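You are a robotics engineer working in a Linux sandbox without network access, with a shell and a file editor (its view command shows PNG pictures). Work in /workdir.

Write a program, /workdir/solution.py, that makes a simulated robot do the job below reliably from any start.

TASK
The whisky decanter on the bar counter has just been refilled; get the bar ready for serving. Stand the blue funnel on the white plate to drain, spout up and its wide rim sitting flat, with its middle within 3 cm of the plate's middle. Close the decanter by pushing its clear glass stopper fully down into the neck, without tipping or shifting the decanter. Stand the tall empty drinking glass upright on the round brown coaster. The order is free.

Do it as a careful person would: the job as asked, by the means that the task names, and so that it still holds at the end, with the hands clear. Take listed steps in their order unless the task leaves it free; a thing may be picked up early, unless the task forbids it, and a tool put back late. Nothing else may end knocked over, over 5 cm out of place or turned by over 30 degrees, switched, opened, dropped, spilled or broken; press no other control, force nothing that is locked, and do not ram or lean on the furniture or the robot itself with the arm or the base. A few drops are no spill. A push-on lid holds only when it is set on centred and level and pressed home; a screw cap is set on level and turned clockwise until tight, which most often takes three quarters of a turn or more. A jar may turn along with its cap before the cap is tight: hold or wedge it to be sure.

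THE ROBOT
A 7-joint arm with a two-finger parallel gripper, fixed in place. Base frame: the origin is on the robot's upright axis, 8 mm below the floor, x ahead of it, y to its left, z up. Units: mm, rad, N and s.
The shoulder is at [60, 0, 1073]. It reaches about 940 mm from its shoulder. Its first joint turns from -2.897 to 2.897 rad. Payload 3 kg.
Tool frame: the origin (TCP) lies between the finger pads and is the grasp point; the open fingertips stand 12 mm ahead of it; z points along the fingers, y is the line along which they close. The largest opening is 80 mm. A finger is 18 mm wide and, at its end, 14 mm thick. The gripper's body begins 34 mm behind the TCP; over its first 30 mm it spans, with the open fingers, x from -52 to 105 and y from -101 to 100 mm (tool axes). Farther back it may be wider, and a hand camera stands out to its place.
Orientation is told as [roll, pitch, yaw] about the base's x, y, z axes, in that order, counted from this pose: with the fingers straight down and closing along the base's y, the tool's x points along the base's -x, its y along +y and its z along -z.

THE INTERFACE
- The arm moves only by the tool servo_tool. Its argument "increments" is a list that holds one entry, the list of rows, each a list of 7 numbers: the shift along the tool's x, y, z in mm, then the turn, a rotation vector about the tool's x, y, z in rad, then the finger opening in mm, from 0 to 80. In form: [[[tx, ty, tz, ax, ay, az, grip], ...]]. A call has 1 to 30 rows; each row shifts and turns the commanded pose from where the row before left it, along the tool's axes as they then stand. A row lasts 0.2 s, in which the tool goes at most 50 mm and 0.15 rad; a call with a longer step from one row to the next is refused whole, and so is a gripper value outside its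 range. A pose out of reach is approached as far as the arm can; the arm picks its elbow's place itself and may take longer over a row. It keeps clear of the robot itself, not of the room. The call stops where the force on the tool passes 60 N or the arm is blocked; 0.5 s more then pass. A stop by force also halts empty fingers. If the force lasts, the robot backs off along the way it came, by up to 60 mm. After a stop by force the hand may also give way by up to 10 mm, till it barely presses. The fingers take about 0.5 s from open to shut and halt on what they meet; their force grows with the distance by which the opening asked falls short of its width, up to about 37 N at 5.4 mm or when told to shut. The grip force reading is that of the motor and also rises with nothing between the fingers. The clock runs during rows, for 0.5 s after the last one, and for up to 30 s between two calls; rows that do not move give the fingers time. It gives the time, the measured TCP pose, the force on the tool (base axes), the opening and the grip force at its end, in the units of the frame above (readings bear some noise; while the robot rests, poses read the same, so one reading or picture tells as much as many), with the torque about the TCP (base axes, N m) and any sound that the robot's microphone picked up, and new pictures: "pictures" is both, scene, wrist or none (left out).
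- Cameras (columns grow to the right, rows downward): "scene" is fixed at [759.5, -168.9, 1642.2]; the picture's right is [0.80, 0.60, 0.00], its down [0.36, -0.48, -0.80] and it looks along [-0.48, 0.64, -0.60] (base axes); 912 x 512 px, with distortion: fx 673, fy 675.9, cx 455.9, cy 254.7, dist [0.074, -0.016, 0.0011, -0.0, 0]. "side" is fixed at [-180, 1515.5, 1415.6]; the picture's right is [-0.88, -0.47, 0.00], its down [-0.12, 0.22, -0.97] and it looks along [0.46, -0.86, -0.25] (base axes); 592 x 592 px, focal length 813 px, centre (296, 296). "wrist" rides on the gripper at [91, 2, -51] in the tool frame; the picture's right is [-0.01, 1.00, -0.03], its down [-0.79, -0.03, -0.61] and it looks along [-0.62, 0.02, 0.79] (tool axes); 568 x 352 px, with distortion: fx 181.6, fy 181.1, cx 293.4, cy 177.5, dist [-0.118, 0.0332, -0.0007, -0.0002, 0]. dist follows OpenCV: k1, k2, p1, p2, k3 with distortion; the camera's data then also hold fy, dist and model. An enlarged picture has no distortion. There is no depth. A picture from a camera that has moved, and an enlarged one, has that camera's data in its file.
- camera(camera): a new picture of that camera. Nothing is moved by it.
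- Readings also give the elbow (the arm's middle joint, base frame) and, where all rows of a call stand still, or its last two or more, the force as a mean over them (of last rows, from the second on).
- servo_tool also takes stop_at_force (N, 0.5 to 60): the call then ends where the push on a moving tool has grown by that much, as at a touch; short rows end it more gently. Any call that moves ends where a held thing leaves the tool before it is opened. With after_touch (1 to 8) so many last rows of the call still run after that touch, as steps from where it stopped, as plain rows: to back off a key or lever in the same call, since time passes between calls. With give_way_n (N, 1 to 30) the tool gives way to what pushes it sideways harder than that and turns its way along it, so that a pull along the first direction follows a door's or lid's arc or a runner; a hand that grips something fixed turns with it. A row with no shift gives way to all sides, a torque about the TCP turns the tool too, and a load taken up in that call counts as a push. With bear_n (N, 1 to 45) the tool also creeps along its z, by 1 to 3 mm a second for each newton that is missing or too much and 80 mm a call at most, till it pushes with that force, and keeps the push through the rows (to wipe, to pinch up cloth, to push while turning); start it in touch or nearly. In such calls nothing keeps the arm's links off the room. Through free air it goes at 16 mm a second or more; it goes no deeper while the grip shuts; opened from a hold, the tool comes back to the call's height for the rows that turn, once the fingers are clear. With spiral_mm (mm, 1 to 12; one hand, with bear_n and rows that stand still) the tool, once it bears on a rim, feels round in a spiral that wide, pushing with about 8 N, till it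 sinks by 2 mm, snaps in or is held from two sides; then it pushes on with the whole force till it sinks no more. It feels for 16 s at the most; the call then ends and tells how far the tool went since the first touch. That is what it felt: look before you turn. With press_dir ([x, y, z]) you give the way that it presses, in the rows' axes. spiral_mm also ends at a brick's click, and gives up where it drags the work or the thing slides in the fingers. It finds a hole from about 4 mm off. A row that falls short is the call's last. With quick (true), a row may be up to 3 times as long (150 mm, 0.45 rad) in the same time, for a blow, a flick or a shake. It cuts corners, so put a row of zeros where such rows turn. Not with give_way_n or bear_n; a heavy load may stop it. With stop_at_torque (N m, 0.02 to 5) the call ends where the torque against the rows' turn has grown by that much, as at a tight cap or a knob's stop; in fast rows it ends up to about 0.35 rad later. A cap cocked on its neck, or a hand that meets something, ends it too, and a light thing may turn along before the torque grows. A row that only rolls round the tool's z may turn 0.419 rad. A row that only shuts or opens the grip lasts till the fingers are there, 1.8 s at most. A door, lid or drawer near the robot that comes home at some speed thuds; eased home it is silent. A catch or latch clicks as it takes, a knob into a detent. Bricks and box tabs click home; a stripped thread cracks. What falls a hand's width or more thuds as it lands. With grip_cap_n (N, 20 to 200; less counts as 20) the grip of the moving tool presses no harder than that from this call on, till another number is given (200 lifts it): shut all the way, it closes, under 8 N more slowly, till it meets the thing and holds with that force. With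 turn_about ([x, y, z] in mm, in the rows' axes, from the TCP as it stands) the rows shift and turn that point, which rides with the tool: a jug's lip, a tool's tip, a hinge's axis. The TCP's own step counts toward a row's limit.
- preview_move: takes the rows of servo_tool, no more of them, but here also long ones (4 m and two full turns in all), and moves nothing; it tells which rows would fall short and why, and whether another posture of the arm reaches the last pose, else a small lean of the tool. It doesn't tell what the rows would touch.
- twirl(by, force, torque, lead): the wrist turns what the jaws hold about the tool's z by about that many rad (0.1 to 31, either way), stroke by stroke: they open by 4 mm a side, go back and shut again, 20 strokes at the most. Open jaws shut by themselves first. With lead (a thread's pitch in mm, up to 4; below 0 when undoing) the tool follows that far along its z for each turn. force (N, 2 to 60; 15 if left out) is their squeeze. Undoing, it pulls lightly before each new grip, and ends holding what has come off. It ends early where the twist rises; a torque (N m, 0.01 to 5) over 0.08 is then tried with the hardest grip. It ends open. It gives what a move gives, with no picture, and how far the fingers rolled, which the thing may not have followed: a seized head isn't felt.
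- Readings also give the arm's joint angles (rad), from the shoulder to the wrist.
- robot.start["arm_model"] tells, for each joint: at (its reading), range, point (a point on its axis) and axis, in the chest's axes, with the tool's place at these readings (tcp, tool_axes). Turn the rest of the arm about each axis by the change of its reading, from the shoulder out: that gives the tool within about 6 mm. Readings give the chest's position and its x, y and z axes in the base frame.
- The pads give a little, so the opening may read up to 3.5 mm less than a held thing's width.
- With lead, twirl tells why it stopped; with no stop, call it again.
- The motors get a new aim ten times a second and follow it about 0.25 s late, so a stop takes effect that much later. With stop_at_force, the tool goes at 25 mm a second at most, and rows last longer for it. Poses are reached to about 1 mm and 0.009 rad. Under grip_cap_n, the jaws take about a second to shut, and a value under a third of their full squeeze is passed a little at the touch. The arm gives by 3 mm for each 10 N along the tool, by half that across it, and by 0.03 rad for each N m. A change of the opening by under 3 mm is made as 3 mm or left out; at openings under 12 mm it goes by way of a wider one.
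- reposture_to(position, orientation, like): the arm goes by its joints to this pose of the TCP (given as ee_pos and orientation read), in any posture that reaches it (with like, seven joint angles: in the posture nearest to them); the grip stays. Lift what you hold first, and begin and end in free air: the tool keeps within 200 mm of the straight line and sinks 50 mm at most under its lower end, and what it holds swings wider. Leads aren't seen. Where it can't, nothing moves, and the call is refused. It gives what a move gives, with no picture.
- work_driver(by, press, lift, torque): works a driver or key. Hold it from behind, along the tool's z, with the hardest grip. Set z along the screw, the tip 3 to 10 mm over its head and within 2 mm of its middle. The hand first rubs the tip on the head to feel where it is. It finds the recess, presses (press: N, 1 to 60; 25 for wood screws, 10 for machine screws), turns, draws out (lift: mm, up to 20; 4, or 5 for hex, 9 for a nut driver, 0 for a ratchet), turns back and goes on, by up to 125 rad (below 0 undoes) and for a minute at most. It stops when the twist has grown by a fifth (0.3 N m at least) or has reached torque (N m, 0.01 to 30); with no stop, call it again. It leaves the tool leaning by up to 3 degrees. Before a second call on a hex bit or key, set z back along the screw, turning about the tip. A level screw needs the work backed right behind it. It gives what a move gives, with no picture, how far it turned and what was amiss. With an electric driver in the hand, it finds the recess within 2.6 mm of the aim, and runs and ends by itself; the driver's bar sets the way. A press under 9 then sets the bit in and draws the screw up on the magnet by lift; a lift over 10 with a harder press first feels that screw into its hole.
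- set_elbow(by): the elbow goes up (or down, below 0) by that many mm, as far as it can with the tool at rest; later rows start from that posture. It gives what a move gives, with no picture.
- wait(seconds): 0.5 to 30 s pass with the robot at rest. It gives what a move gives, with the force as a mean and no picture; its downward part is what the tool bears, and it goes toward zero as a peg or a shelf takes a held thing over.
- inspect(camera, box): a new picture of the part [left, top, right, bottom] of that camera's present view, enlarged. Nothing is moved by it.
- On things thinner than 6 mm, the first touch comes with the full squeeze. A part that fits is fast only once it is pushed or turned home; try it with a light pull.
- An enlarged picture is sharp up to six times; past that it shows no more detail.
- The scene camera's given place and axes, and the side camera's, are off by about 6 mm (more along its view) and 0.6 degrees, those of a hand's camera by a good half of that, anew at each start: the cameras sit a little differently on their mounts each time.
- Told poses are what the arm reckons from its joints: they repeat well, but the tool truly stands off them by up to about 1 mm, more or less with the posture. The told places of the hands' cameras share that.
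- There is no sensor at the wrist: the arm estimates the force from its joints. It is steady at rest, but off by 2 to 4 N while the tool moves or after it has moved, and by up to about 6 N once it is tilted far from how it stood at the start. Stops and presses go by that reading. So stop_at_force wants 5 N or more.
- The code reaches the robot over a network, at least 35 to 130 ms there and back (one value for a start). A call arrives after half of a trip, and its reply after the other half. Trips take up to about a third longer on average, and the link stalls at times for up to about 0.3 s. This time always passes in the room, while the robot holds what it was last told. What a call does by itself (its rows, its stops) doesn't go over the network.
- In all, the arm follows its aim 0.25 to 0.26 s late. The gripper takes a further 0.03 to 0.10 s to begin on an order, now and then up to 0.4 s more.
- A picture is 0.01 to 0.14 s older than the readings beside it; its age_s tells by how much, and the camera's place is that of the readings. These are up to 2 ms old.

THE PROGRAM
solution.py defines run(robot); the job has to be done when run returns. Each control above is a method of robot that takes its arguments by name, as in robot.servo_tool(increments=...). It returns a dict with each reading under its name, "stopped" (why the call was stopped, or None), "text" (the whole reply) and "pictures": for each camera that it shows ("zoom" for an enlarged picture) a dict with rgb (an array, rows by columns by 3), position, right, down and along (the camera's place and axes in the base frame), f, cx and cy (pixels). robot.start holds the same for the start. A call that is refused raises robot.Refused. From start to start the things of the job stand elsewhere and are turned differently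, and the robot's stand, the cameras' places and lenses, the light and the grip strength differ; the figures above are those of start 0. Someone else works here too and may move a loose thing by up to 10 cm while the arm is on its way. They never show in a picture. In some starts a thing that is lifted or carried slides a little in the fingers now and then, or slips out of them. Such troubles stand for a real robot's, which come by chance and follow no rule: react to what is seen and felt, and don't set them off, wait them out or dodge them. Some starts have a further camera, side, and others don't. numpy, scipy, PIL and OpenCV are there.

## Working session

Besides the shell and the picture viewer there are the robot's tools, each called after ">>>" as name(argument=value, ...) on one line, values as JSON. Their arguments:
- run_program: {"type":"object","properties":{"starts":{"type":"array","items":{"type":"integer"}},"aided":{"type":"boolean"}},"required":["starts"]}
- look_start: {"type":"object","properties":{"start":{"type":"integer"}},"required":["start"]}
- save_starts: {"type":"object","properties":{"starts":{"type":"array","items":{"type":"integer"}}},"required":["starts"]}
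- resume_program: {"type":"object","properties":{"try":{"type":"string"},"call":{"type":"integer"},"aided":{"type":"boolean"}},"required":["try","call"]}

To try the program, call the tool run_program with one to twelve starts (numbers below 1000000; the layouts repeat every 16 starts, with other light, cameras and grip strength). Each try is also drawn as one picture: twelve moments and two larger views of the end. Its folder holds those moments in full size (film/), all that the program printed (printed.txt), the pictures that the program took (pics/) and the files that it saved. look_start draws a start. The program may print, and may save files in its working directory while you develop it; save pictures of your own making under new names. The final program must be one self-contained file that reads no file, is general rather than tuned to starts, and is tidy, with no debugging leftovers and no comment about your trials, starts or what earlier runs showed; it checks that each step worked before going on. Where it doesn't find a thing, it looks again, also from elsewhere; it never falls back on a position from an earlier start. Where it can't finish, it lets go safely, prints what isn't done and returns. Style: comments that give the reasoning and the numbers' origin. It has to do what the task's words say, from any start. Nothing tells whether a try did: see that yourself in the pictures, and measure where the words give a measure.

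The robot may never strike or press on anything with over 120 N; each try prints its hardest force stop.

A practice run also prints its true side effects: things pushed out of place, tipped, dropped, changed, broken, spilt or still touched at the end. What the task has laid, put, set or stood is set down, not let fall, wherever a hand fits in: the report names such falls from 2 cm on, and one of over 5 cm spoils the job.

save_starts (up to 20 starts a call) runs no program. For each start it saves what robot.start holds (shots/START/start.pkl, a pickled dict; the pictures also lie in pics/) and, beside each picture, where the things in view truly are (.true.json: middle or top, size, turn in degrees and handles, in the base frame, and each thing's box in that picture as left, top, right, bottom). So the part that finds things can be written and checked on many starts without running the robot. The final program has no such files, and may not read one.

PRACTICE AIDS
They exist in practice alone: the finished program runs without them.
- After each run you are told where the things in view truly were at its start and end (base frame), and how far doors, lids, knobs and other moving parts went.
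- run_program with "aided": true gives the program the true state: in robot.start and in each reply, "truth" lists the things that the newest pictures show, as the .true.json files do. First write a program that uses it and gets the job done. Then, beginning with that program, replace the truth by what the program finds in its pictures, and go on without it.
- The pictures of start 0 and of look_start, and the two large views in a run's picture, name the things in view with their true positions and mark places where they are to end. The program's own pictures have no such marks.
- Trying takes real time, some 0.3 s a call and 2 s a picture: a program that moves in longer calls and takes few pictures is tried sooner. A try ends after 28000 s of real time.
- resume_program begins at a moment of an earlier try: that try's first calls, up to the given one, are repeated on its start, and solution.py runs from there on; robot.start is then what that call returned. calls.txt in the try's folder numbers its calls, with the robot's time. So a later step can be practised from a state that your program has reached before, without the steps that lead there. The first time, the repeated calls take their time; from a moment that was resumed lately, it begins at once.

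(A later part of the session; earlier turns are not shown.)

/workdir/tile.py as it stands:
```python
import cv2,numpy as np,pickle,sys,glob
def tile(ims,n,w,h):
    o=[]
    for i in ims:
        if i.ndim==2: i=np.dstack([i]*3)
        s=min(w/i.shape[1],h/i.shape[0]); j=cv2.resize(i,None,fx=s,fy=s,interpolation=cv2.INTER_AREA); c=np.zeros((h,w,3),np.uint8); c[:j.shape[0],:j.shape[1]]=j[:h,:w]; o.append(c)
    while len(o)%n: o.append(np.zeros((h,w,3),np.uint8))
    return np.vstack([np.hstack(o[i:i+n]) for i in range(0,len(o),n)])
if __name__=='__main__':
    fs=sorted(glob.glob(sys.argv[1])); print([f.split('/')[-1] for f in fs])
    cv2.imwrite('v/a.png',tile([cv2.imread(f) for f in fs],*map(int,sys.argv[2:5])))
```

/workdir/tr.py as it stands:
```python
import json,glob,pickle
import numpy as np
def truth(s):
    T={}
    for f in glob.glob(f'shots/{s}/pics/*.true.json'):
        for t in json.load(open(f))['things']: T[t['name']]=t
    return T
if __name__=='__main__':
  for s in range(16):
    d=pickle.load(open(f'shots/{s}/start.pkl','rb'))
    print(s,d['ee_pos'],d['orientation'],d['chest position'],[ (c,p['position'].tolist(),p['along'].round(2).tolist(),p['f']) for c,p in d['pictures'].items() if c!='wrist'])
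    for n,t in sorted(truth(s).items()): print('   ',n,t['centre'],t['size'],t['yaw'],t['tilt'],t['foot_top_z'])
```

```bash
cd /workdir && cat src/50_plan.py src/55_grips.py
```

```text
# ---------------------------------------------------------------- planning

# The post on the robot's stand, as the side camera shows it: x, y and radius.
POST = (-175.0, 190.0, 50.0)
# The joints' ranges less a margin.  The second is held to where the elbow stays
# off the robot's back, the fourth to just short of a stretched arm (0.47).
JOINT_LOW = np.array([-2.7, -1.0, -2.7, 0.66, -2.7, -0.45, -3.55])
JOINT_HIGH = np.array([2.7, 1.65, 2.7, 2.9, 2.7, 3.0, 1.95])
# Roughly how far the hand's corners move for one unit of each entry of a stance.
STANCE_MM = np.array([1, 600, 1, 200, 200, 200, 120])


def outside(*beyond):
    """Signed distance to a box, from how far a point lies beyond it on each axis."""
    beyond = np.array(beyond)
    return np.sqrt((beyond.clip(0) ** 2).sum(0)) + beyond.max(0).clip(None, 0)


class Space:
    """Distances to the furniture, to the clutter and to the given things."""

    def __init__(self, counter, clutter, things):
        self.counter = counter
        solid = MAP_WS < clutter[..., None]
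        self.field = np.full(solid.shape, 300.0)
        if solid.any():
            self.field = CELL * np.where(solid, 0.5 - ndimage.distance_transform_edt(solid),
                                         ndimage.distance_transform_edt(~solid) - 0.5)
        spots = counter.to_base(mesh(MAP_US, MAP_VS)[:, :, None] + np.outer(MAP_WS, UP))
        for thing in things:
            # The height of a flat thing is well known, so it needs less margin.
            self.field = np.minimum(self.field, thing.distance(spots) + 8 * (thing.height < 30))

    def gaps(self, q, riders):
        """The free space round each ball of the arm at joint angles q."""
        middles, radii = arm_balls(q, riders)
        u, v, w = local = np.moveaxis(self.counter.to_local(middles), -1, 0)
        index = [(x - line[0]) / CELL for x, line in zip(local, (MAP_US, MAP_VS, MAP_WS))]
        things = (ndimage.map_coordinates(self.field, index, order=1, mode="nearest")
                  + np.maximum(MAP_VS[0] - v, w - MAP_WS[-1]).clip(0))
        aside = abs(u - CABINET_WIDTH / 2) - CABINET_WIDTH / 2 - 10
        # The cabinet's two doors begin 35 mm above its underside.  Each may stand
        # 20 degrees ajar, and their handles stand out by 35 mm in the middle.
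        doors = CABINET_FRONT + 0.36 * aside.clip(None, 0) - 35 * ramp(-aside, 240, 280)
        # The post's head is out of the cameras' sight; it gets twice the room.
        post = POST[2] * (1 + ramp(middles[..., 2], 1470, 1520))
        return np.min([things, WALL - v, outside(-u, -v, w) + 15,
                       outside(aside, CABINET_FRONT - v, CABINET_UNDERSIDE - w),
                       outside(aside, doors - v, CABINET_UNDERSIDE + 35 - w),
                       np.linalg.norm(middles[..., :2] - POST[:2], axis=-1) - post], 0) - radii

    def risk(self, stances, riders):
        """A cost and the least gap (far below 0 if the stance can't be taken).  The cost
        grows e-fold for each 10 mm less room, near the joints' limits, and with twist."""
        q = np.nan_to_num(posture(stances))
        # Each link, and all that rides on the hand, counts by its nearest ball.
        gaps = np.minimum.reduceat(self.gaps(q, riders), np.cumsum([0, *map(len, LINK_BALLS)]), axis=-1)
        slack = np.minimum(q - JOINT_LOW, JOINT_HIGH - q)
        cost = ((2 * np.exp(-gaps.clip(0) / 10) - gaps.clip(None, 0) / 2).sum(-1)
                + (0.5 * np.exp(-slack.clip(0) / 0.06) - 100 * slack.clip(None, 0)).sum(-1)
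                + 0.2 * (q[..., 2] ** 2 + q[..., 4] ** 2))
        return cost, np.where(slack.min(-1) > -0.05, gaps.min(-1), -999)

    def route(self, start, goal, riders, carrying=False):
        """Stances, close together, along a roomy way from start to goal.  Three
        via points are bred by the cross-entropy method.  While carrying, the hand
        turns only about the vertical, so the load stays upright, and it keeps low."""
        def through(vias, count):
            ends = np.broadcast_to([start, goal], vias.shape[:-2] + (2, 7))
            knots = np.concatenate([ends[..., :1, :], vias, ends[..., 1:, :]], -2)
            return np.maximum(1 - abs(np.linspace(0, 4, count)[:, None] - np.arange(5)), 0) @ knots

        def price(paths):
            steps = np.linalg.norm(np.diff(paths, axis=-2) * STANCE_MM, axis=-1)
            cost = self.risk(paths, riders)[0][..., 1:]
            height = carrying * (paths[..., 1:, HEIGHT] - floor) / 600
            return (steps * (cost + height + 0.05)).sum(-1) / 100 + 2 * cost.max(-1)

        floor = min(start[HEIGHT], goal[HEIGHT])
        at_ends = self.risk(np.array([start, goal]), riders)[1].min()
        best = np.linspace(start, goal, 161)
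        random = np.random.default_rng(0)
        # First guesses: points inside the straight way, then points out to its ends;
        # each as they are, drawn back toward the robot, lifted, and both.
        for attempt, (line, up, back) in enumerate(product((best[40:121:40], best[::80]), (0, 100), (0, 150))):
            if self.risk(best, riders)[1].min() > min(at_ends - 2, 40 - 4 * attempt):
                break
            vias = raised(line, up) - back * np.eye(7)[RADIAL]
            spread = np.array([90, 0.15, 60, 0.3, 0.1, 0.25, 0.4]) * ((np.arange(7) < LEAN) | (not carrying))
            elite = vias[None]
            for _ in range(20):
                brood = np.vstack([elite[:4], vias + spread * random.normal(size=(80, 3, 7))])
                brood[..., RADIAL] = brood[..., RADIAL].clip(280)
                brood[..., HEIGHT] = brood[..., HEIGHT].clip(floor)
                elite = brood[np.argsort(price(through(brood, 29)))[:10]]
                vias, spread = elite.mean(0), 0.45 * spread + 0.55 * elite.std(0)
            best = min(best, through(elite[0], 161), through(vias, 161), key=price)
        if self.risk(best, riders)[1].min() < max(min(at_ends - 4, 3), -40):
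            raise Trouble("there is no clear way for the arm")
        return best

    def clearing(self):
        """The roomiest spot of the top that lies before the cabinet, and well off the edge."""
        cells = mesh(MAP_US, MAP_VS)
        handy = (abs(cells - (400, 140, 0)) <= (200, 30, 0)).all(-1)
        return self.counter.to_base(cells[handy][self.field.min(2)[handy].argmax()])


# ---------------------------------------------------------------- ways to hold the things

SLIDE = 12.0        # room that is left for a load that slides down in the fingers
PADS = 3.0          # the middle of the 18 mm pads lies so far ahead of the TCP


class Grip:
    """How a thing is to sit in a hand with this tilt and roll.  The pads close
    level and above its centre of mass, so that it hangs upright by itself."""

    swings = np.linspace(-1.6, 1.6, 41)     # the headings that are tried, less the bearing

    def __init__(self, thing, tilt, roll):
        self.thing, self.tilt, self.roll = thing, tilt, roll
        # Set when it is taken: the stance, the thing's turn in the hand, the fingers' gap.
        self.origin = self.spin = self.gap = None
        self.slid = 0.0
        pads, self.width, balls = self.shape()
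        # So far above the grasp the fingertips clear the thing's top by 20 mm.
        self.hover = thing.height - pads[2] + 32
        axes = hand_axes(0, tilt, roll)
        self.foot = (0, 0, PADS) - pads @ axes
        self.balls = np.array([(*(self.foot + ball[:3] @ axes), ball[3]) for ball in np.array(balls)])

    def shape(self):
        """Where the pads' middle goes, the width there, and balls that cover the
        thing.  Places count from its foot, with x along the hand's heading."""
        thing = self.thing
        if thing.name == "glass":
            # As deep as leaves 4 mm between the near rim and the palm, which is
            # 37 mm behind the pads' middle.  That middle stays 4 mm short of the axis.
            depth = (33 - (thing.radius - 3) * np.sin(self.tilt)) / np.cos(self.tilt)
            return (np.array([-4, 0, thing.height - min(depth, 20)]), 2 * thing.radius,
                    [(*p, 4) for p in ring(26, 4, 8)] + [(0, 0, h, 34) for h in (36, 75, 115)])
        if thing.name == "funnel":
            # By the middle of its spout.  The tab may stand out on any side.
            return ((thing.height - 29) * UP, 14.0,
                    [(*p, 5) for p in (*ring(73, 5, 14), *ring(40, 5, 4))] + [(0, 0, 36, 34)])
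        # So deep that the palm backs the stopper up if it slides in the push.
        return ((thing.height - 30) * UP, 2 * BALL_RADIUS,
                [(0, 0, BALL_HEIGHT, 25), (0, 0, 24, 19), (0, 0, 10, 11), (0, 0, 10 - SLIDE, 10)])

    @property
    def failing(self):
        """The thing is leaving the pads, and hangs too low for anything to be under it."""
        return self.slid > 22 and self.thing.state[2] < 30

    def slide(self, by):
        """Notes that the thing has slid down in the fingers."""
        shift = -by * UP @ hand_axes(0, self.tilt, self.roll)
        self.slid += by
        self.foot += shift
        self.balls[:, :3] += shift

    def stance(self, foot, heading):
        """The stance that has the thing's foot there."""
        return stance_at(foot - hand_axes(heading, self.tilt, self.roll) @ self.foot,
                         heading, self.tilt, self.roll)

    def taking(self, heading):
        """The stance at the thing itself.  The hand leans along with it, so that
        both come upright together."""
        tcp, axes = pose_of(self.stance(self.thing.foot, heading))
        pivot, tipped = self.thing.pivot, turn(self.thing.lean)
        return stance_of(pivot + (tcp - pivot) @ tipped.T, tipped @ axes, heading, self.roll)

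    def headings(self):
        """Those with which the thing can be taken."""
        return bearing(self.thing.foot) + self.swings

    def best_taking(self, space):
        """Cost, least gap and heading of the roomiest way to come down on the thing."""
        return self._roomiest(self.taking(self.headings()), space)

    def best_placing(self, foot, space):
        """Likewise, for setting it down with its foot there."""
        return self._roomiest(self.stance(foot, bearing(foot) + self.swings), space)

    def _roomiest(self, stances, space):
        cost, gap = space.risk(np.linspace(stances, raised(stances, self.hover), 3), finger_balls(80))
        cost = cost.max(0) + 0.04 * stances[:, SWING] ** 2
        best = cost.argmin()
        return cost[best], gap[:, best].min(), stances[best, BEARING] + stances[best, SWING]


class Righting(Grip):
    """Takes a stopper that lies flat by the middle of its ball, closing across it."""

    def shape(self):
        return (BALL_HEIGHT * self.thing.state[4] * UP, *super().shape()[1:])

    def headings(self):
        x, y, _ = self.thing.lean
        return np.arctan2(-x, y) + 2 * np.pi * np.arange(-2, 2)


class Turnover(Righting):
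    """Takes a toppled stopper only to lay it down afresh, with its plug away from
    the robot.  The fingers may close askew by as much as keeps them off its collar.
    If the plug points upward, 0.7 rad tip it into the next lower of its resting poses."""

    def __init__(self, thing, first_tilt, roll, askew):
        self.first_tilt, self.swings = first_tilt, np.array([askew])
        super().__init__(thing, first_tilt - 0.7 * (thing.axes[2, 2] < 0), roll)

    def shape(self):
        pads, width, balls = super().shape()
        plug = [(*(pads + 36 * hand_axes(-self.swings[0], lean, 0)[:, 2]), 17) for lean in (1.6, 2.4)]
        # 4 mm short of the ball's middle, to leave room between plug and palm.
        return pads - 4 * hand_axes(0, self.tilt, 0)[:, 2], width, balls[:1] + plug

    def headings(self):
        return super().headings() + np.pi + self.swings[0]

    def taking(self, heading):
        tcp = self.thing.pivot - (PADS + 4) * hand_axes(heading, self.first_tilt, 0)[..., 2]
        return stance_at(tcp, heading, self.first_tilt, self.roll)

    def fits(self):
        """Whether the plug stays 54 degrees or more off the palm's middle, and the top is
        cleared by the camera (up to a tilt of 0.45) or by the back of the hand (up to 1)."""
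        fingers = hand_axes(self.headings()[0], self.first_tilt, 0)[:, 2]
        return fingers @ self.thing.axes[:, 2] < 0.59 and all(
            -1.01 < tilt * np.cos(self.roll) < 0.45 for tilt in (self.first_tilt, self.tilt))


# For each thing: the hand's rolls, its tilts, the tilt that suits best and the
# cost of leaving that.  The glass stands under the cabinet, so the hand must
# lean; the stopper is pressed straight down, so it should not.
HOLDS = {"glass": ((-np.pi,), np.arange(0.5, 1.26, 0.05), 0.8, 0.5),
         "funnel": ((-np.pi, 0), np.arange(0, 1.01, 0.1), 0.5, 0.3),
         "stopper": ((0,), np.arange(-0.2, 0.56, 0.05), 0.0, 4.0)}


def choose_grip(thing, seat, space):
    """The grip that leaves most room both where the thing is and where it goes."""
    offers = []         # grip, where it takes the thing's foot, and its cost apart from room
    if thing.toppled:
        clearing = space.clearing() - TOPPLED_DROP * UP
        for tilt, roll, askew in product(np.arange(-0.6, 1.01, 0.1), (0, -np.pi), np.linspace(-0.7, 0.7, 5)):
            grip = Turnover(thing, tilt, roll, askew)
            if grip.fits():
                offers.append((grip, clearing, 1.5 + 0.5 * askew**2))
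        if thing.axes[2, 2] > 0:
            offers += [(Righting(thing, tilt, 0), seat, 0) for tilt in np.arange(0.55, 0.91, 0.05)]
    else:
        rolls, tilts, liked, weight = HOLDS[thing.name]
        offers = [(Grip(thing, tilt, roll), seat, weight * (tilt - liked) ** 2 + 0.1 * rolls.index(roll))
                  for roll, tilt in product(rolls, tilts)]
    costs = [grip.best_taking(space)[0] + grip.best_placing(foot, space)[0] + cost for grip, foot, cost in offers]
    return offers[np.argmin(costs)][0]
```

```bash
cd /workdir && cat src/60_robot.py src/70_bar.py
```

```text
# ---------------------------------------------------------------- driving the robot

def ask(robot, control, **arguments):
    """Calls one of the robot's controls; a refusal counts as trouble."""
    try:
        return getattr(robot, control)(**arguments)
    except robot.Refused as refusal:
        raise Trouble(f"{control} was refused: {refusal}") from refusal


class Arm:
    """Moves the arm, and keeps track of its readings and of what it holds."""

    def __init__(self, robot):
        self.robot, self.reading = robot, robot.start
        self.opening = 80.0         # as last asked for
        self.swing = 0.0            # likewise; a pose alone doesn't tell it from roll
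        self.grip = None
        self.sounds = ""

    @property
    def tcp(self):
        return np.array(self.reading["ee_pos"], float)

    @property
    def axes(self):
        return axes_of(self.reading["orientation"])

    @property
    def joints(self):
        return np.array(self.reading["joint angles"], float)

    @property
    def gap(self):
        return self.reading["finger_gap"]

    @property
    def force(self):
        return np.array(self.reading["force"], float)

    @property
    def stance(self):
        return stance_of(self.tcp, self.axes, bearing(self.tcp) + self.swing, self.joints[6] + self.swing)

    @property
    def riders(self):
        return finger_balls(self.gap) + (list(self.grip.balls) if self.grip else [])

    def steer(self, stances, **options):
        """One call with a row for each stance.  Gives why it stopped, if it did."""
        tcp, axes, rows = self.tcp, self.axes, []
        for next_tcp, next_axes in zip(*pose_of(np.array(stances))):
            rows.append([*(next_tcp - tcp) @ axes, *Rotation.from_matrix(axes.T @ next_axes).as_rotvec()])
            tcp, axes = next_tcp, next_axes
        self.swing = stances[-1][SWING]
        return self._servo(rows, **options)

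    def stand(self, rows, **options):
        return self._servo([[0] * 6] * rows, **options)

    def nudge(self, shift):
        """A step along the tool's axes, and time for it to take effect."""
        return self._servo([[*shift, 0, 0, 0]] + [[0] * 6] * 4)

    def _servo(self, rows, **options):
        self.reading = ask(self.robot, "servo_tool", **options,
                           increments=[[[*map(float, row), self.opening] for row in rows]])
        self.sounds += str(self.reading.get("heard") or "")
        self._check_hold()
        return self.reading["stopped"]

    def _check_hold(self):
        """Moves the load along with the hand, and notices if it slides or is gone."""
        grip = self.grip
        if not grip:
            return
        load = grip.thing
        # The funnel's spout thins by 1 mm in 12; up to 0.7 mm is the pads settling.
        sliding = load.name == "funnel" and 0.7 < grip.gap - self.gap < 4
        if sliding:
            grip.slide(12 * (grip.gap - self.gap))
            grip.gap = self.gap
        load.state[:3] += self.tcp + self.axes @ grip.foot - load.foot
        if self.gap < 0.6 * grip.width or "left the tool" in str(self.reading["stopped"]):
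            self.grip, load.state[2] = None, 0
            raise Trouble(f"the {load.name} slipped out of the fingers")
        if sliding and grip.failing:
            raise Trouble("the funnel has slid to the tip of its spout")

    def repose(self, stance):
        """Goes there by the joints, into the planned posture.  False if refused."""
        tcp, axes = pose_of(stance)
        try:
            self.reading = self.robot.reposture_to(
                position=tcp.tolist(), like=np.nan_to_num(posture(stance)).tolist(),
                orientation=Rotation.from_matrix(axes @ FINGERS_DOWN).as_euler("xyz").tolist())
        except self.robot.Refused:
            return False
        self.swing = stance[SWING]
        self._check_hold()
        if self.reading["stopped"]:
            raise Trouble(f"the arm was stopped: {self.reading['stopped']}")
        return True

    def glide(self, path, step, **options):
        """Follows the path in rows of at most step mm, easing in and out.  If a load
        slides on the way, the rest of the path is raised by as much."""
        slid = self.grip.slid if self.grip else 0
        run = np.r_[0, np.linalg.norm(np.diff(path, axis=0) * STANCE_MM, axis=1).cumsum()]
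        for start, end in zip(*(np.linspace(0, run[-1], int(run[-1] / (12 * step)) + 2)[k:] for k in (0, 1))):
            count = int(1.6 * (end - start) / step) + 2
            at = start + (end - start) * np.sin(np.linspace(0, np.pi / 2, count + 1)[1:]) ** 2
            stances = np.transpose([np.interp(at, run, column) for column in np.transpose(path)])
            if self.grip:
                stances = raised(stances, self.grip.slid - slid)
            stopped = self.steer(stances, **options)
            if stopped or np.linalg.norm(self.tcp - pose_of(stances[-1])[0]) > 8:
                raise Trouble(f"the arm fell short: {stopped}")
            # Rows let the elbow drift off the posture whose clearance was checked.
            if abs(self.joints - posture(stances[-1])).max() > 0.25:
                self.repose(stances[-1])

    def go(self, goal, space):
        """Takes a planned way to the goal: gently with a load, else by the joints."""
        path = space.route(self.stance, goal, self.riders, carrying=bool(self.grip))
        if self.grip:
            return self.glide(path, 14)
        postures, gaps = posture(path), space.risk(path, self.riders)[1]
        here = 0
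        while here < len(path) - 1:
            # The longest stride that, made by the joints, keeps as clear as the path.
            for there in range(len(path) - 1, here, -5):
                stride = np.linspace(self.joints, postures[there], 40)
                if space.gaps(stride, self.riders).min() > min(gaps[here:there + 1].min() - 3, 35):
                    break
            if not self.repose(path[there]):
                self.glide(path[here:there + 1], 16)
            here = there

    def move(self, goal, step=12, **options):
        """A short, straight move."""
        self.glide([self.stance, goal], step, **options)

    def feel_down(self, distance):
        """Sinks until it touches; False if it doesn't within the distance.  The stop
        comes 0.25 s late, so rows of 1.5 mm add about 6 N to the 6 N asked.  The force
        reading can wander by as much, so a touch counts only if a second go ends there too."""
        floor, touched_at = self.tcp[2] - distance, np.inf
        for _ in range(12):
            depths = np.arange(1.5, min(self.tcp[2] - floor + 9, 46), 1.5)
            if self.steer(raised(self.stance, -depths[:, None]), stop_at_force=6):
                if self.tcp[2] > touched_at - 1.5:
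                    return True
                touched_at = self.tcp[2]
            if self.tcp[2] < floor:
                break
        return False

    def set_jaws(self, opening, **options):
        self.opening, self.grip = float(opening), None
        self.stand(3, **options)


class Eyes:
    """Takes pictures, enlarged onto what matters."""

    def __init__(self, robot, arm):
        self.robot, self.arm = robot, arm
        pictures = robot.start["pictures"]
        self.errors = {camera: np.zeros(6) for camera in pictures}
        self.first = {camera: View(camera, picture, robot.start, self.errors[camera])
                      for camera, picture in pictures.items()}
        self.first_pose = arm.tcp, arm.axes
        self.fixed = [camera for camera in pictures if camera != "wrist"]

    def look(self, camera, points=None, subject=None):
        """A picture that just holds these points, or else the whole view.  The
        load in the hand counts as being in the way, unless it is the subject."""
        box = None if points is None else self._box(camera, np.asarray(points))
        if box is None:
            picture = ask(self.robot, "camera", camera=camera)["pictures"][camera]
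        else:
            picture = ask(self.robot, "inspect", camera=camera, box=box)["pictures"]["zoom"]
        view = View(camera, picture, self.arm.reading, self.errors[camera])
        if self.arm.grip and self.arm.grip.thing is not subject:
            load = self.arm.grip.thing
            parts = load.parts()
            if load.name == "glass":        # its wall can be seen through, not its base or rim
                parts = [np.vstack([ring(31, 0), ring(31, 16)]),
                         *(ring(RIM_RADIUS, 145, 48)[:, None] + ring(4, 0, 6))]
            for corners in parts:
                view.blank(view.open, load.to_base(corners))
        return view

    def _box(self, camera, points):
        view = self.first[camera]
        if camera == "wrist":
            # It rides with the tool, so its first picture still tells what lies where.
            tcp, axes = self.first_pose
            points = tcp + (points - self.arm.tcp) @ self.arm.axes @ axes.T
        pixels = np.clip(view.project(points), 0, view.size)
        low, high = pixels.min(0), pixels.max(0)
        if (high - low).min() < 12:
            return None
        return [*map(float, low), *map(float, high)]


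# ---------------------------------------------------------------- knowing the bar

TALLEST = 300.0     # a wine bottle: until it is seen, the top counts as full of them
FOUND = 0.27        # search scores lie above 0.4 on a thing and below 0.2 off it


class Bar:
    """What has been seen of the counter, and the looking that it takes."""

    def __init__(self, arm, eyes):
        self.arm, self.eyes = arm, eyes
        self.counter = self._find_counter()
        self.things = {}
        self.calibrated = False     # whether counter and cameras have been measured
        self.pressed = False        # whether the stopper has been pushed home
        self.clutter = TALLEST * (mesh(MAP_US, MAP_VS)[..., :2].min(-1) > 0)

    def space(self, *without):
        return Space(self.counter, self.clutter, [t for t in self.things.values() if t not in without])

    def _find_counter(self):
        """With the hand drawn in, pans its camera toward where the first pictures
        suggest the counter, and further each way if its outline isn't plain."""
        views = [view for camera, view in self.eyes.first.items() if camera != "side"]
        guess = find_counter(views)[0]
        square = guess.state[3] + np.pi / 2
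        middle = np.clip(bearing(guess.to_base([BAY_WIDTH / 2, 200, 0])), square - 0.3, square + 0.3)
        start = bearing(self.arm.tcp)
        middle = np.clip(middle, start - 1.2, start + 1.2)
        side = np.copysign(0.4, start - middle)
        for count, toward in enumerate((start, middle + side, middle - side, start - 2 * side, start + 2 * side)):
            # Beyond a bearing of 1.4 the forearm would near the post.
            stance = np.array([300, min(toward, 1.4), SHOULDER[2] + 190, 0, 0, 0, 0])
            with suppress(Trouble):         # a picture from short of there serves too
                if not self.arm.repose(stance):
                    self.arm.move(stance, 16)
            if count:
                views.append(self.eyes.look("wrist"))
            if count > 1:
                counter, score = find_counter(views)
                if score > 0.7:
                    return counter
        raise Trouble("the counter was not found")

    def _lookout(self, u, roll, space):
        """A stance for looking at the top from about u along its front edge.
        Under the hand the camera looks across the top, over it nearly down."""
        along, back, tilt = (x.ravel() for x in np.meshgrid(
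            np.arange(-150, 151, 30), np.arange(0, 121, 30), np.arange(0.15, 0.9, 0.1)))
        tcp = self.counter.to_base(np.stack([u + along, (90 if roll else -30) - back, 0 * back + TALLEST + 45], -1))
        sight = self.counter.to_base([350, 290, 0]) - tcp
        stances = stance_at(tcp, bearing(tcp) if roll else np.arctan2(sight[:, 1], sight[:, 0]), tilt, roll)
        stances[:, RADIAL] = stances[:, RADIAL].clip(300)
        stances[:, SWING] = stances[:, SWING].clip(-1.6, 1.6)
        cost = (space.risk(stances, self.arm.riders)[0] + (along**2 + back**2) / 200**2
                + 2 * (tilt - (0.85 if roll else 0.15)) ** 2)
        return stances[cost.argmin()]

    def survey(self):
        """Finds all that stands in the bay; while a thing is missing, from other places."""
        bay = self.counter.to_base([(u, v, w) for u in (-20, 780) for v, w in ((-20, 0), (WALL, 0), (450, 200))])
        for aside in (0, 70, -70):
            views = self._tour(aside, bay)
            self.things = self._interpret(views)
            stopper = self.things["stopper"]
            if stopper.score < FOUND or stopper.state[2] < 0:
                # It is small and clear.  If it shows faintly or has toppled, it takes
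                # enlarged pictures; by chance they bear out a quarter of an outline at most.
                close = self._tour(aside, stopper.pivot + np.vstack([ring(70, -25, 8), ring(70, 45, 8)]))
                if fit_stopper(stopper, [view for view in close if view.camera == "wrist"]) < 0.35:
                    del self.things["stopper"]
            self.clutter = clutter_heights(views, self.counter, self.things.values())
            if len(self.things) == len(PROFILES):
                self.calibrated = True
                return
        print("Not found:", ", ".join(name for name in PROFILES if name not in self.things))

    def _tour(self, aside, points):
        """Pictures that hold these points: seven by the hand camera, one by each of the others."""
        counter, space = self.counter, self.space()
        rounds = [(0, (20, 240, 460, 700)), (-np.pi, (150, 450, 700))]
        views = []
        for roll, us in rounds[::1 if self.arm.stance[ROLL] > -np.pi / 2 else -1]:
            for u in us[::1 if counter.to_local(self.arm.tcp)[0] < 350 else -1]:
                self.arm.go(self._lookout(u + aside, roll, space), space)
                views.append(self.eyes.look("wrist", points))
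                if u == 20:         # from here the arm hides least
                    views += [self.eyes.look(camera, points) for camera in self.eyes.fixed]
        return views

    def _interpret(self, views):
        counter, things = self.counter, {}
        wrist = [view for view in views if view.camera == "wrist"]

        def fit(reaches):
            unknowns = [(thing.state, thing.doubt) for thing in things.values()]
            if not self.calibrated:
                unknowns += [(counter.state, (10, 10, 10, 0.03)), (wrist[0].error, CAMERA_DOUBT["wrist"])]
            return adjust([counter, *things.values()], wrist, unknowns, reaches)

        def find(names, pictures):
            for view in pictures:
                prepare(view, counter, counter.to_base([350, 250, 50]))
            for name in names:
                # A thing stands on the top, or else already in its place, or has toppled.
                finds = [search(name, pictures, counter, others=things.values())]
                if name in SEATS and SEATS[name][0] in things:
                    base = things[SEATS[name][0]]
                    finds.append(search(name, pictures, counter, base.foot, 0.4 * base.radius, SEATS[name][1]))
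                    finds[-1].score *= 1.3      # so small a patch holds few chance matches
                if name == "stopper":
                    finds.append(search(name, pictures, counter, lift=-TOPPLED_DROP, others=things.values()))
                thing = max(finds, key=lambda found: found.score)
                debug(name, counter.to_local(thing.foot).round(), *[float(t.score) for t in finds])
                if thing.score > FOUND or name == "stopper":
                    things[name] = thing

        # The edges and the coloured things set the cameras right; only then do
        # the thin lines of the clear things agree between the pictures.
        if not self.calibrated:
            adjust([counter], wrist, [(counter.state, (20, 20, 15, 0.05))], (30, 15, 6))
        find(("coaster", "plate", "funnel"), wrist)
        fit((10, 5, 3, 2))
        for view in views:
            if view.camera != "wrist" and not self.calibrated:
                adjust([counter, *things.values()], [view], [(view.error, CAMERA_DOUBT[view.camera])],
                       (35, 20, 10, 5, 3))
        find(("glass", "decanter", "stopper"), views)
        debug(np.round(fit((5, 3, 2, 2)), 2))
        for thing in things.values():
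            if may_lean(thing, things.values()):
                adjust([thing], wrist, [(thing.state, (20, 20, 10, 0, 0.03, 0.2, 0.2))], (20, 14, 10, 5, 3, 2))
                debug("lean", thing.name, thing.state[2], *thing.state[4:])
        if "funnel" in things:
            things["funnel"].state[3] = tab_direction(things["funnel"], wrist)
        debug_things(counter, things)
        return things

    def _close_look(self, thing, shifts):
        """Which of these shifts the hand camera shows the thing to have; None if none."""
        heights = (max(thing.height - 80, -10) if thing.name != "decanter" else 180, thing.height + 10)
        corners = thing.to_base(np.vstack([ring(thing.radius + 12, h, 8) for h in heights]))
        view = self.eyes.look("wrist", np.vstack([corners + shifts[0], corners + shifts[-1]]), thing)
        shift, score = best_shift(thing, view, shifts)
        debug("close", thing.name, float(score), shift)
        return shift if score > 0.33 else None      # about midway between chance and a faint outline

    def look_again(self, thing):
        """Checks from close by that the thing is still where it was, else finds it
        anew round about.  Gives how far its place had to be corrected."""
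        before = thing.foot
        nearby = mesh(*[np.arange(-10, 10.1, 0.5)] * 2).reshape(-1, 3)
        shift = self._close_look(thing, nearby)
        if shift is not None and np.linalg.norm(shift) < 4:
            thing.state[:3] += shift / 2        # either measure is good to about 1 mm
        else:
            around = before + np.vstack([ring(170, 0, 8), ring(170, thing.height, 8)])
            views = [prepare(self.eyes.look(camera, around), self.counter, before)
                     for camera in ("wrist", *self.eyes.fixed)]
            found = search(thing.name, views, self.counter, before, lift=thing.state[2])
            debug("wide", thing.name, float(found.score), found.foot - before)
            found.state[3:] = thing.state[3:]
            shift = self._close_look(found, nearby) if found.score > FOUND else None
            if shift is None:
                raise Trouble(f"the {thing.name} is no longer where it was")
            thing.state[:3] = found.state[:3] + shift
        return np.linalg.norm(thing.foot - before)

    def measure_slide(self):
        """Looks how far down the load has slid in the fingers, and allows for it."""
        grip = self.arm.grip
        shifts = mesh(np.arange(-2, 2.1, 0.5), np.arange(-25, 4, 0.5))[..., :2].reshape(-1, 2)
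        shift = self._close_look(grip.thing, shifts @ [self.arm.axes[:, 1], UP])
        if shift is not None and shift[2] < -3:
            grip.slide(-shift[2])
            grip.thing.state[2] += shift[2]
```

```bash
cd /workdir && cat src/80_jobs.py; cat dev_log.py; cat dev_topple.py
```

```text
# ---------------------------------------------------------------- the job

BUMP = 11       # N: safely more than the force reading wanders, which is 4 N either way


def seat_of(name, bar):
    """The middle of the place on which the thing's foot is to end."""
    base, height = SEATS[name]
    return bar.things[base].foot + height * bar.things[base].state[4] * UP


def in_sight(name, bar):
    return name in bar.things and SEATS[name][0] in bar.things


def on_seat(name, bar):
    """Within 17 mm the glass is wholly on the coaster.  The funnel's rim and tab
    stay off the slope of the plate only within 6 mm."""
    if not in_sight(name, bar):
        return False
    middle = bar.things[name].to_base([TAB / 2 if name == "funnel" else 0, 0, 0])
    return apart(middle, seat_of(name, bar)) < (6 if name == "funnel" else 17)


def check_room(gap, name):
    if gap < -15:       # the clutter's map errs on the large side by about so much
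        raise Trouble(f"there is no room for the hand at the {name}")


def grasp(name, arm, bar):
    """Hovers over the thing, makes sure of its place, comes down and takes hold."""
    thing = bar.things[name]
    for _ in range(4):
        space = bar.space(thing)
        grip = choose_grip(thing, seat_of(name, bar), space)
        _, gap, heading = grip.best_taking(space)
        debug("head", name, grip.tilt, grip.roll, gap, heading - bearing(thing.foot), type(grip).__name__, grip.swings[0])
        check_room(gap, name)
        arm.go(raised(grip.taking(heading), grip.hover), bar.space())
        if bar.look_again(thing) < 10:
            break
    else:
        raise Trouble(f"the {name} does not stay put")
    grip.origin, grip.spin = grip.taking(heading), thing.state[3] - heading
    arm.move(raised(grip.origin, grip.hover - 12))
    arm.move(grip.origin, 5, stop_at_force=BUMP)
    arm.set_jaws(grip.width + 7)        # shutting from close by doesn't knock it
    arm.set_jaws(0)
    debug("gap", arm.gap, arm.force)
    if abs(arm.gap - grip.width) > 7:
        raise Trouble(f"the fingers shut to {arm.gap:.0f} mm, not on the {name}")
    arm.grip, grip.gap = grip, arm.gap
    thing.state[5:] = 0         # however it leant, it is upright by the time it arrives


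def bring_over(name, above, arm, bar):
    """Lifts the held thing, and carries it to so far above its seat."""
    grip, base = arm.grip, bar.things[SEATS[name][0]]

    def goal(heading):
        # The plate's flat well is only just wide enough for the funnel's rim and tab together.
        aside = (name == "funnel") * TAB / 2 * level(grip.spin + heading)
        return grip.stance(seat_of(name, bar) + above * UP - aside, heading)

    arm.move(raised(grip.origin, grip.hover - 17), 6)
    if grip.slid:
        arm.move(raised(arm.stance, grip.slid), 6)
    for _ in range(4):
        space = bar.space(grip.thing)
        _, gap, heading = grip.best_placing(seat_of(name, bar), space)
        debug("head", name, grip.tilt, grip.roll, gap, heading - bearing(base.foot))
        check_room(gap, base.name)
        path = space.route(arm.stance, goal(heading), arm.riders, carrying=True)
        # The glass would hide the coaster, so it halts short for the look.
        way_left = np.linalg.norm(pose_of(path)[0] - pose_of(path[-1])[0], axis=1)
        halt = np.argmax(way_left <= (85 if name == "glass" else 0.1))
        arm.glide(path[:halt + 1], 14)
        if bar.look_again(base) < 10:
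            return arm.glide([*path[halt:], goal(heading)], 14)
    raise Trouble(f"the {base.name} does not stay put")


def let_go(arm, grip):
    """Opens the fingers, first only just, and lifts them clear."""
    arm.set_jaws(min(arm.gap + 8, 80))
    arm.set_jaws(80)
    arm.move(raised(arm.stance, grip.hover))


def stand_on_seat(name, arm, bar):
    # The funnel clears the plate's 14 mm rim even if it slides to its spout's tip.
    above = 40 if name == "funnel" else 30
    grasp(name, arm, bar)
    bring_over(name, above, arm, bar)
    if not arm.feel_down(above + 15):
        raise Trouble(f"the {name} met nothing to stand on")
    debug("touch", bar.things[name].foot - seat_of(name, bar), arm.gap)
    let_go(arm, arm.grip)


def insert_stopper(arm, bar):
    stopper = arm.grip.thing
    bring_over("stopper", PLUG_LENGTH + SLIDE + 12, arm, bar)
    seat, heading = seat_of("stopper", bar), arm.stance[BEARING] + arm.stance[SWING]
    bar.measure_slide()
    # A centred plug first touches 2 mm short of home; one that is over 3 mm off catches
    # in the mouth 9 mm short.  The camera errs most along its view, so that is searched first.
    entered = seat[2] + 5.5
    for offset in (np.zeros(3), *ring(3.5, 0, 4, heading)[[0, 2, 1, 3]]):
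        arm.move(arm.grip.stance(seat + offset + (PLUG_LENGTH + 6) * UP, heading), 5, stop_at_force=BUMP)
        if not arm.feel_down(PLUG_LENGTH + 14):
            raise Trouble("the stopper met no neck")
        if stopper.foot[2] > entered:
            bar.measure_slide()
        debug("touch", stopper.foot - seat, arm.gap)
        if stopper.foot[2] <= entered:
            return
        arm.move(raised(arm.stance, 15), 5)
    raise Trouble("the stopper did not enter the neck")


def press_home(arm):
    """Pushes down in stages until the stopper snaps in, so no harder than it needs."""
    way = -UP @ arm.axes        # plumb, however the hand leans, or the decanter would tip
    for force in (15, 25, 35, 45):
        if "snap" not in arm.sounds:
            arm.stand(8, bear_n=force, press_dir=way.tolist())
            debug("press", force, arm.tcp, arm.force, arm.gap, arm.sounds)
    if "snap" not in arm.sounds:
        # A fit takes up to 42 N and the force reading may be 6 N off; 2.5 mm add 8 N.
        arm.nudge(2.5 * way)
        debug("press", "more", arm.tcp, arm.force, arm.gap, arm.sounds)
    arm.stand(8, bear_n=3, press_dir=way.tolist())


def lay_down_afresh(arm, bar):
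    """Moves a toppled stopper to where the next attempt has room to right it."""
    grip, space = arm.grip, bar.space(arm.grip.thing)
    foot = space.clearing() - TOPPLED_DROP * UP
    arm.move(raised(grip.origin, 30), 6)
    arm.go(grip.stance(foot + 25 * UP, grip.best_placing(foot, space)[2]), space)
    if not arm.feel_down(40):
        raise Trouble("the stopper met nothing to lie on")
    debug("touch", grip.thing.foot - foot, arm.gap)
    let_go(arm, grip)


def close_decanter(name, arm, bar):
    loose_in_neck = on_seat(name, bar)
    arm.sounds = ""
    grasp(name, arm, bar)
    if isinstance(arm.grip, Turnover):
        return lay_down_afresh(arm, bar)
    if not loose_in_neck:
        insert_stopper(arm, bar)
    if isinstance(arm.grip, Righting):      # the hand lies too flat to push
        let_go(arm, arm.grip)
        grasp(name, arm, bar)
    grip, arm.grip = arm.grip, None         # the neck has it now, and it is not to be lifted again
    press_home(arm)
    bar.pressed = "snap" in arm.sounds
    let_go(arm, grip)


JOBS = {"glass": stand_on_seat, "funnel": stand_on_seat, "stopper": close_decanter}
ATTEMPTS = 6        # for each job


def rise(by, arm, bar):
    """Lifts the hand by so much, or as far as the cabinet leaves room."""
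    way = raised(arm.stance, np.linspace(0, by, 13)[:, None])
    gaps = Space(bar.counter, 0 * bar.clutter, []).risk(way, arm.riders)[1]
    arm.move(way[gaps >= min(gaps[0], 12)][-1], 6)


def free_hand(arm, bar):
    """After trouble.  A load is set down where it came from, or failing that where it is."""
    grip = arm.grip
    if grip and not grip.failing:
        with suppress(Trouble):
            rise(25, arm, bar)
            arm.go(raised(grip.origin, 30), bar.space(grip.thing))
    with suppress(Trouble):
        if arm.grip:
            arm.feel_down(max(grip.thing.state[2], 0) + 15)
            return let_go(arm, grip)
    with suppress(Trouble):
        if arm.gap > 3:         # fingers that are shut on nothing rise first, as they are
            arm.set_jaws(80)
        rise(50, arm, bar)
    arm.set_jaws(80)


def serve(arm, bar):
    """Surveys and works by turns, until a survey shows nothing more to try.
    Gives the jobs that are left."""
    tries, left = dict.fromkeys(JOBS, 0), list(JOBS)
    for _ in range(ATTEMPTS * len(JOBS) + 1):
        try:
            bar.survey()
            left = [name for name in JOBS if not on_seat(name, bar) or name == "stopper" and not bar.pressed]
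            # A job that has failed twice gives way to the others.
            todo = sorted((name for name in left if tries[name] < ATTEMPTS), key=lambda name: tries[name] // 2)
            todo = [name for name in todo if in_sight(name, bar)]
            if not todo:
                break
            for name in todo:
                tries[name] += 1
                JOBS[name](name, arm, bar)
        except Trouble as trouble:
            print(f"Looking again, because {trouble}.")
            free_hand(arm, bar)
    return left


def run(robot):
    arm, left = Arm(robot), list(JOBS)
    try:
        left = serve(arm, Bar(arm, Eyes(robot, arm)))
    except Trouble as trouble:
        print(f"Giving up, because {trouble}.")
    for name in left:
        print(f"Not done: the {name} is not in its place at the {SEATS[name][0]}.")
    if not left:
        print("The bar is ready.")


import pickle as _pickle, time as _time
_L=None;_out=[]
def debug(*a):
    _out.append('[%d] '%(len(_L.log)-1)+' '.join(('%.2f'%x if isinstance(x,float) else str(x)) for x in a).replace('array','').replace('np.float64','').replace('np.float32',''))
def debug_things(C,th):
    N={'funnel':'funnel','plate':'side plate','decanter':'crystal decanter','glass':'highball glass','coaster':'coaster','stopper':'decanter stopper'}
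    T={t['name']:t for n,kw,r in _L.log for t in r.get('truth') or []};o=[]
    for n,t in th.items():
        if N[n] in T: o.append(n[:2]+' %.1f'%np.linalg.norm((t.foot+(n=='funnel')*10*level(t.state[3])-T[N[n]]['centre'])[:2]))
    if o: debug('ERR dz %.1f'%(C.height-T['side plate']['foot_top_z'][0]),*o)
_print=print
def print(*a): _print(*a); debug('PRINT',*a)
class _Logged:
    def __init__(s,robot):
        s._r=robot; s.Refused=robot.Refused; s.start=robot.start; s.log=[]
        if 'scene' not in (s.start.get('pictures') or {}): s.start=dict(robot.wait(seconds=0.5),pictures={c:robot.camera(camera=c)['pictures'][c] for c in('scene','wrist','side')})
        s._add('start',{},s.start)
    def _add(s,name,kw,r):
        r=dict(r); r['pictures']={c:{k:v for k,v in p.items() if k!='rgb'} for c,p in (r.get('pictures') or {}).items()}
        s.log.append((name,kw,r))
    def __getattr__(s,name):
        f=getattr(s._r,name)
        def call(**kw):
            try: r=f(**kw)
            except s.Refused as e: debug('REFUSED',name,str(e)[:60],np.array(kw.get('like',0))); raise
            s._add(name,kw,r)
            if r.get('stopped') or r.get('heard'): debug('  !',str(r.get('stopped'))[:50],'| heard:',r.get('heard'))
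            return r
        return call
_run=run
def run(robot):
    global _L
    _L=_Logged(robot); t=_time.process_time(); _out.clear()
    np.set_printoptions(precision=1,suppress=True,linewidth=200)
    try: _run(_L)
    finally:
        _pickle.dump(_L.log,open('log.pkl','wb')); debug('cpu',round(_time.process_time()-t)); open('debug.txt','w').write('\n'.join(_out)+'\n')

# ---- practice only: do glass and funnel, let the stopper fall on its way, look at it and stop
_serve=serve
def serve(arm,bar):
    r=np.random.default_rng(abs(int(arm.robot.start['ee_pos'][0]*10)))
    j=JOBS.pop('stopper'); _serve(arm,bar); JOBS['stopper']=j
    grasp('stopper',arm,bar); g=arm.grip
    arm.move(raised(g.origin,25),6)
    way=bar.things['decanter'].foot-g.thing.foot; way[2]=0
    foot=g.thing.foot+unit(way)*(np.linalg.norm(way)-110)*r.uniform(0.2,1); sp=bar.space(g.thing)
    arm.go(g.stance(foot,g.best_placing(foot,sp)[2]),sp)
    a=r.uniform(0,6.28); debug('topple',a)
    s0=arm.stance; s=s0.copy(); s[TILT]+=0.2*np.cos(a); s[LEAN]+=0.2*np.sin(a); arm.move(s,6)
    arm.set_jaws(80); arm.move(raised(s0,50)); arm.robot.wait(seconds=3)
    return _serve(arm,bar)
```

```bash
cd /workdir && ls; ls runs 2>/dev/null | tail -12; cat st.py; cat lib.py | head -60
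```

```text
__pycache__
base0.py
build.sh
cache
cam.py
dev_edge.py
dev_log.py
dev_topple.py
ed.py
ev.py
exp1.py
lg.py
lib.py
mont.py
pics
rep.py
room.py
runs
scores.py
shots
slides.py
solution.py
src
src_013
src_016
src_019
st.py
start0
t1.py
t10.py
t11.py
t12.py
t13.py
t14.py
t15.py
t2.py
t20.py
t21.py
t22.py
t23.py
t24.py
t25.py
t26.py
t27.py
t28.py
t29.py
t3.py
t30.py
t31.py
t32.py
t33.py
t34.py
t35.py
t36.py
t4.py
t5.py
t6.py
t7.py
t8.py
t9.py
tile.py
tl.py
tr.py
v
020_start72
020_start73
020_start74
020_start75
021_start65
021_start67
021_start68
021_start69
021_start70
021_start71
021_start72
021_start74
import sys,glob,pickle,re,numpy as np
for d in sorted(glob.glob(f'runs/{sys.argv[1]}*')):
    L=pickle.load(open(d+'/log.pkl','rb'));print('==',d[5:]);on=False;last=None
    for l in open(d+'/debug.txt'):
        on|='topple' in l
        if on and re.search('stopper|touch|topple',l):
            i=int(l[1:l.index(']')]);T=[t for n,kw,r in L[:i+1] for t in r.get('truth') or [] if t['name']=='decanter stopper'][-1];s=str([int(x) for x in T['centre']])+' t%s'%T['tilt']
            print(re.sub(r'\s+',' ',l)[:90].replace('PRINT Looking again, because','!!'),'|',s if s!=last else '');last=s
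import glob,pickle,time,sys
for f in sorted(glob.glob('/workdir/src/[0-9]*.py')): exec(compile(open(f).read(),f,'exec'))
from tile import tile
from tr import truth
np.set_printoptions(precision=2,suppress=True,linewidth=200)
def load(s): return pickle.load(open(f'/workdir/shots/{s}/start.pkl','rb'))
def load_run(d):
    """log with pictures put back; entries (name, kwargs, reply, last reading)"""
    L=pickle.load(open(d+'/log.pkl','rb')); files={}
    for f in sorted(glob.glob(d+'/pics/*.png')): files.setdefault(f.split('_')[-1][:-4],[]).append(f)
    out=[];rd=None
    for n,kw,r in L:
        if 'joint angles' in r: rd=r
        for c,p in r['pictures'].items(): p['rgb']=cv2.imread(files[c].pop(0))[...,::-1].copy()
        out.append((n,kw,r,rd))
    return out
def views_of(L,err=None):
    err=err or {c:np.zeros(6) for c in('wrist','scene','side')};V=[]
    for i,(n,kw,r,rd) in enumerate(L):
        for c,p in r['pictures'].items():
            cam=kw.get('camera',c);v=View(cam,p,rd,err[cam]);v.zoomed=c=='zoom';v.call=i;v.reading=rd;v.truth=r.get('truth');V.append(v)
    return V,err
def run_truth(L):
    T={}
    for n,kw,r,rd in L:
        for t in r.get('truth') or []: T[t['name']]=t
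    return T
NAMES={'funnel':'funnel','plate':'side plate','decanter':'crystal decanter','glass':'highball glass','coaster':'coaster','stopper':'decanter stopper'}
def cached(s,run='007'):
    err,cs,ts=pickle.load(open(f'/workdir/cache/{s}.pkl','rb'))
    L=load_run(f'/workdir/runs/{run}_start{s}');V,err=views_of(L,err);T=run_truth(L);C=Counter(cs);th={}
    for n,st in ts.items(): th[n]=Thing(n,C,st); th[n].state[:]=st
    Z=[v for v in V if v.zoomed]
    for v in Z: prepare(v,C,C.to_base([350,250,50]))
    return Z,C,th,T
def calibrated(d):
    L=load_run('/workdir/runs/'+d);V,err=views_of(L)
    W=[v for v in V if v.zoomed and v.camera=='wrist'][:7]
    C,_=find_counter([v for v in V if not v.zoomed and v.camera!='side'][:4]);adjust([C],W,[(C.state,(20,20,15,0.05))],(30,15,6))
    T0=run_truth(L[:W[-1].call+1]);th={n:Thing(n,C,T0[NAMES[n]]['centre']) for n in('glass','coaster','plate','decanter')}
    adjust([C,*th.values()],W,[(C.state,(10,10,10,0.03)),(W[0].error,CAMERA_DOUBT['wrist'])]+[(t.state,t.doubt) for t in th.values()],(10,5,3,2,2))
    return L,V,W,C,th
```

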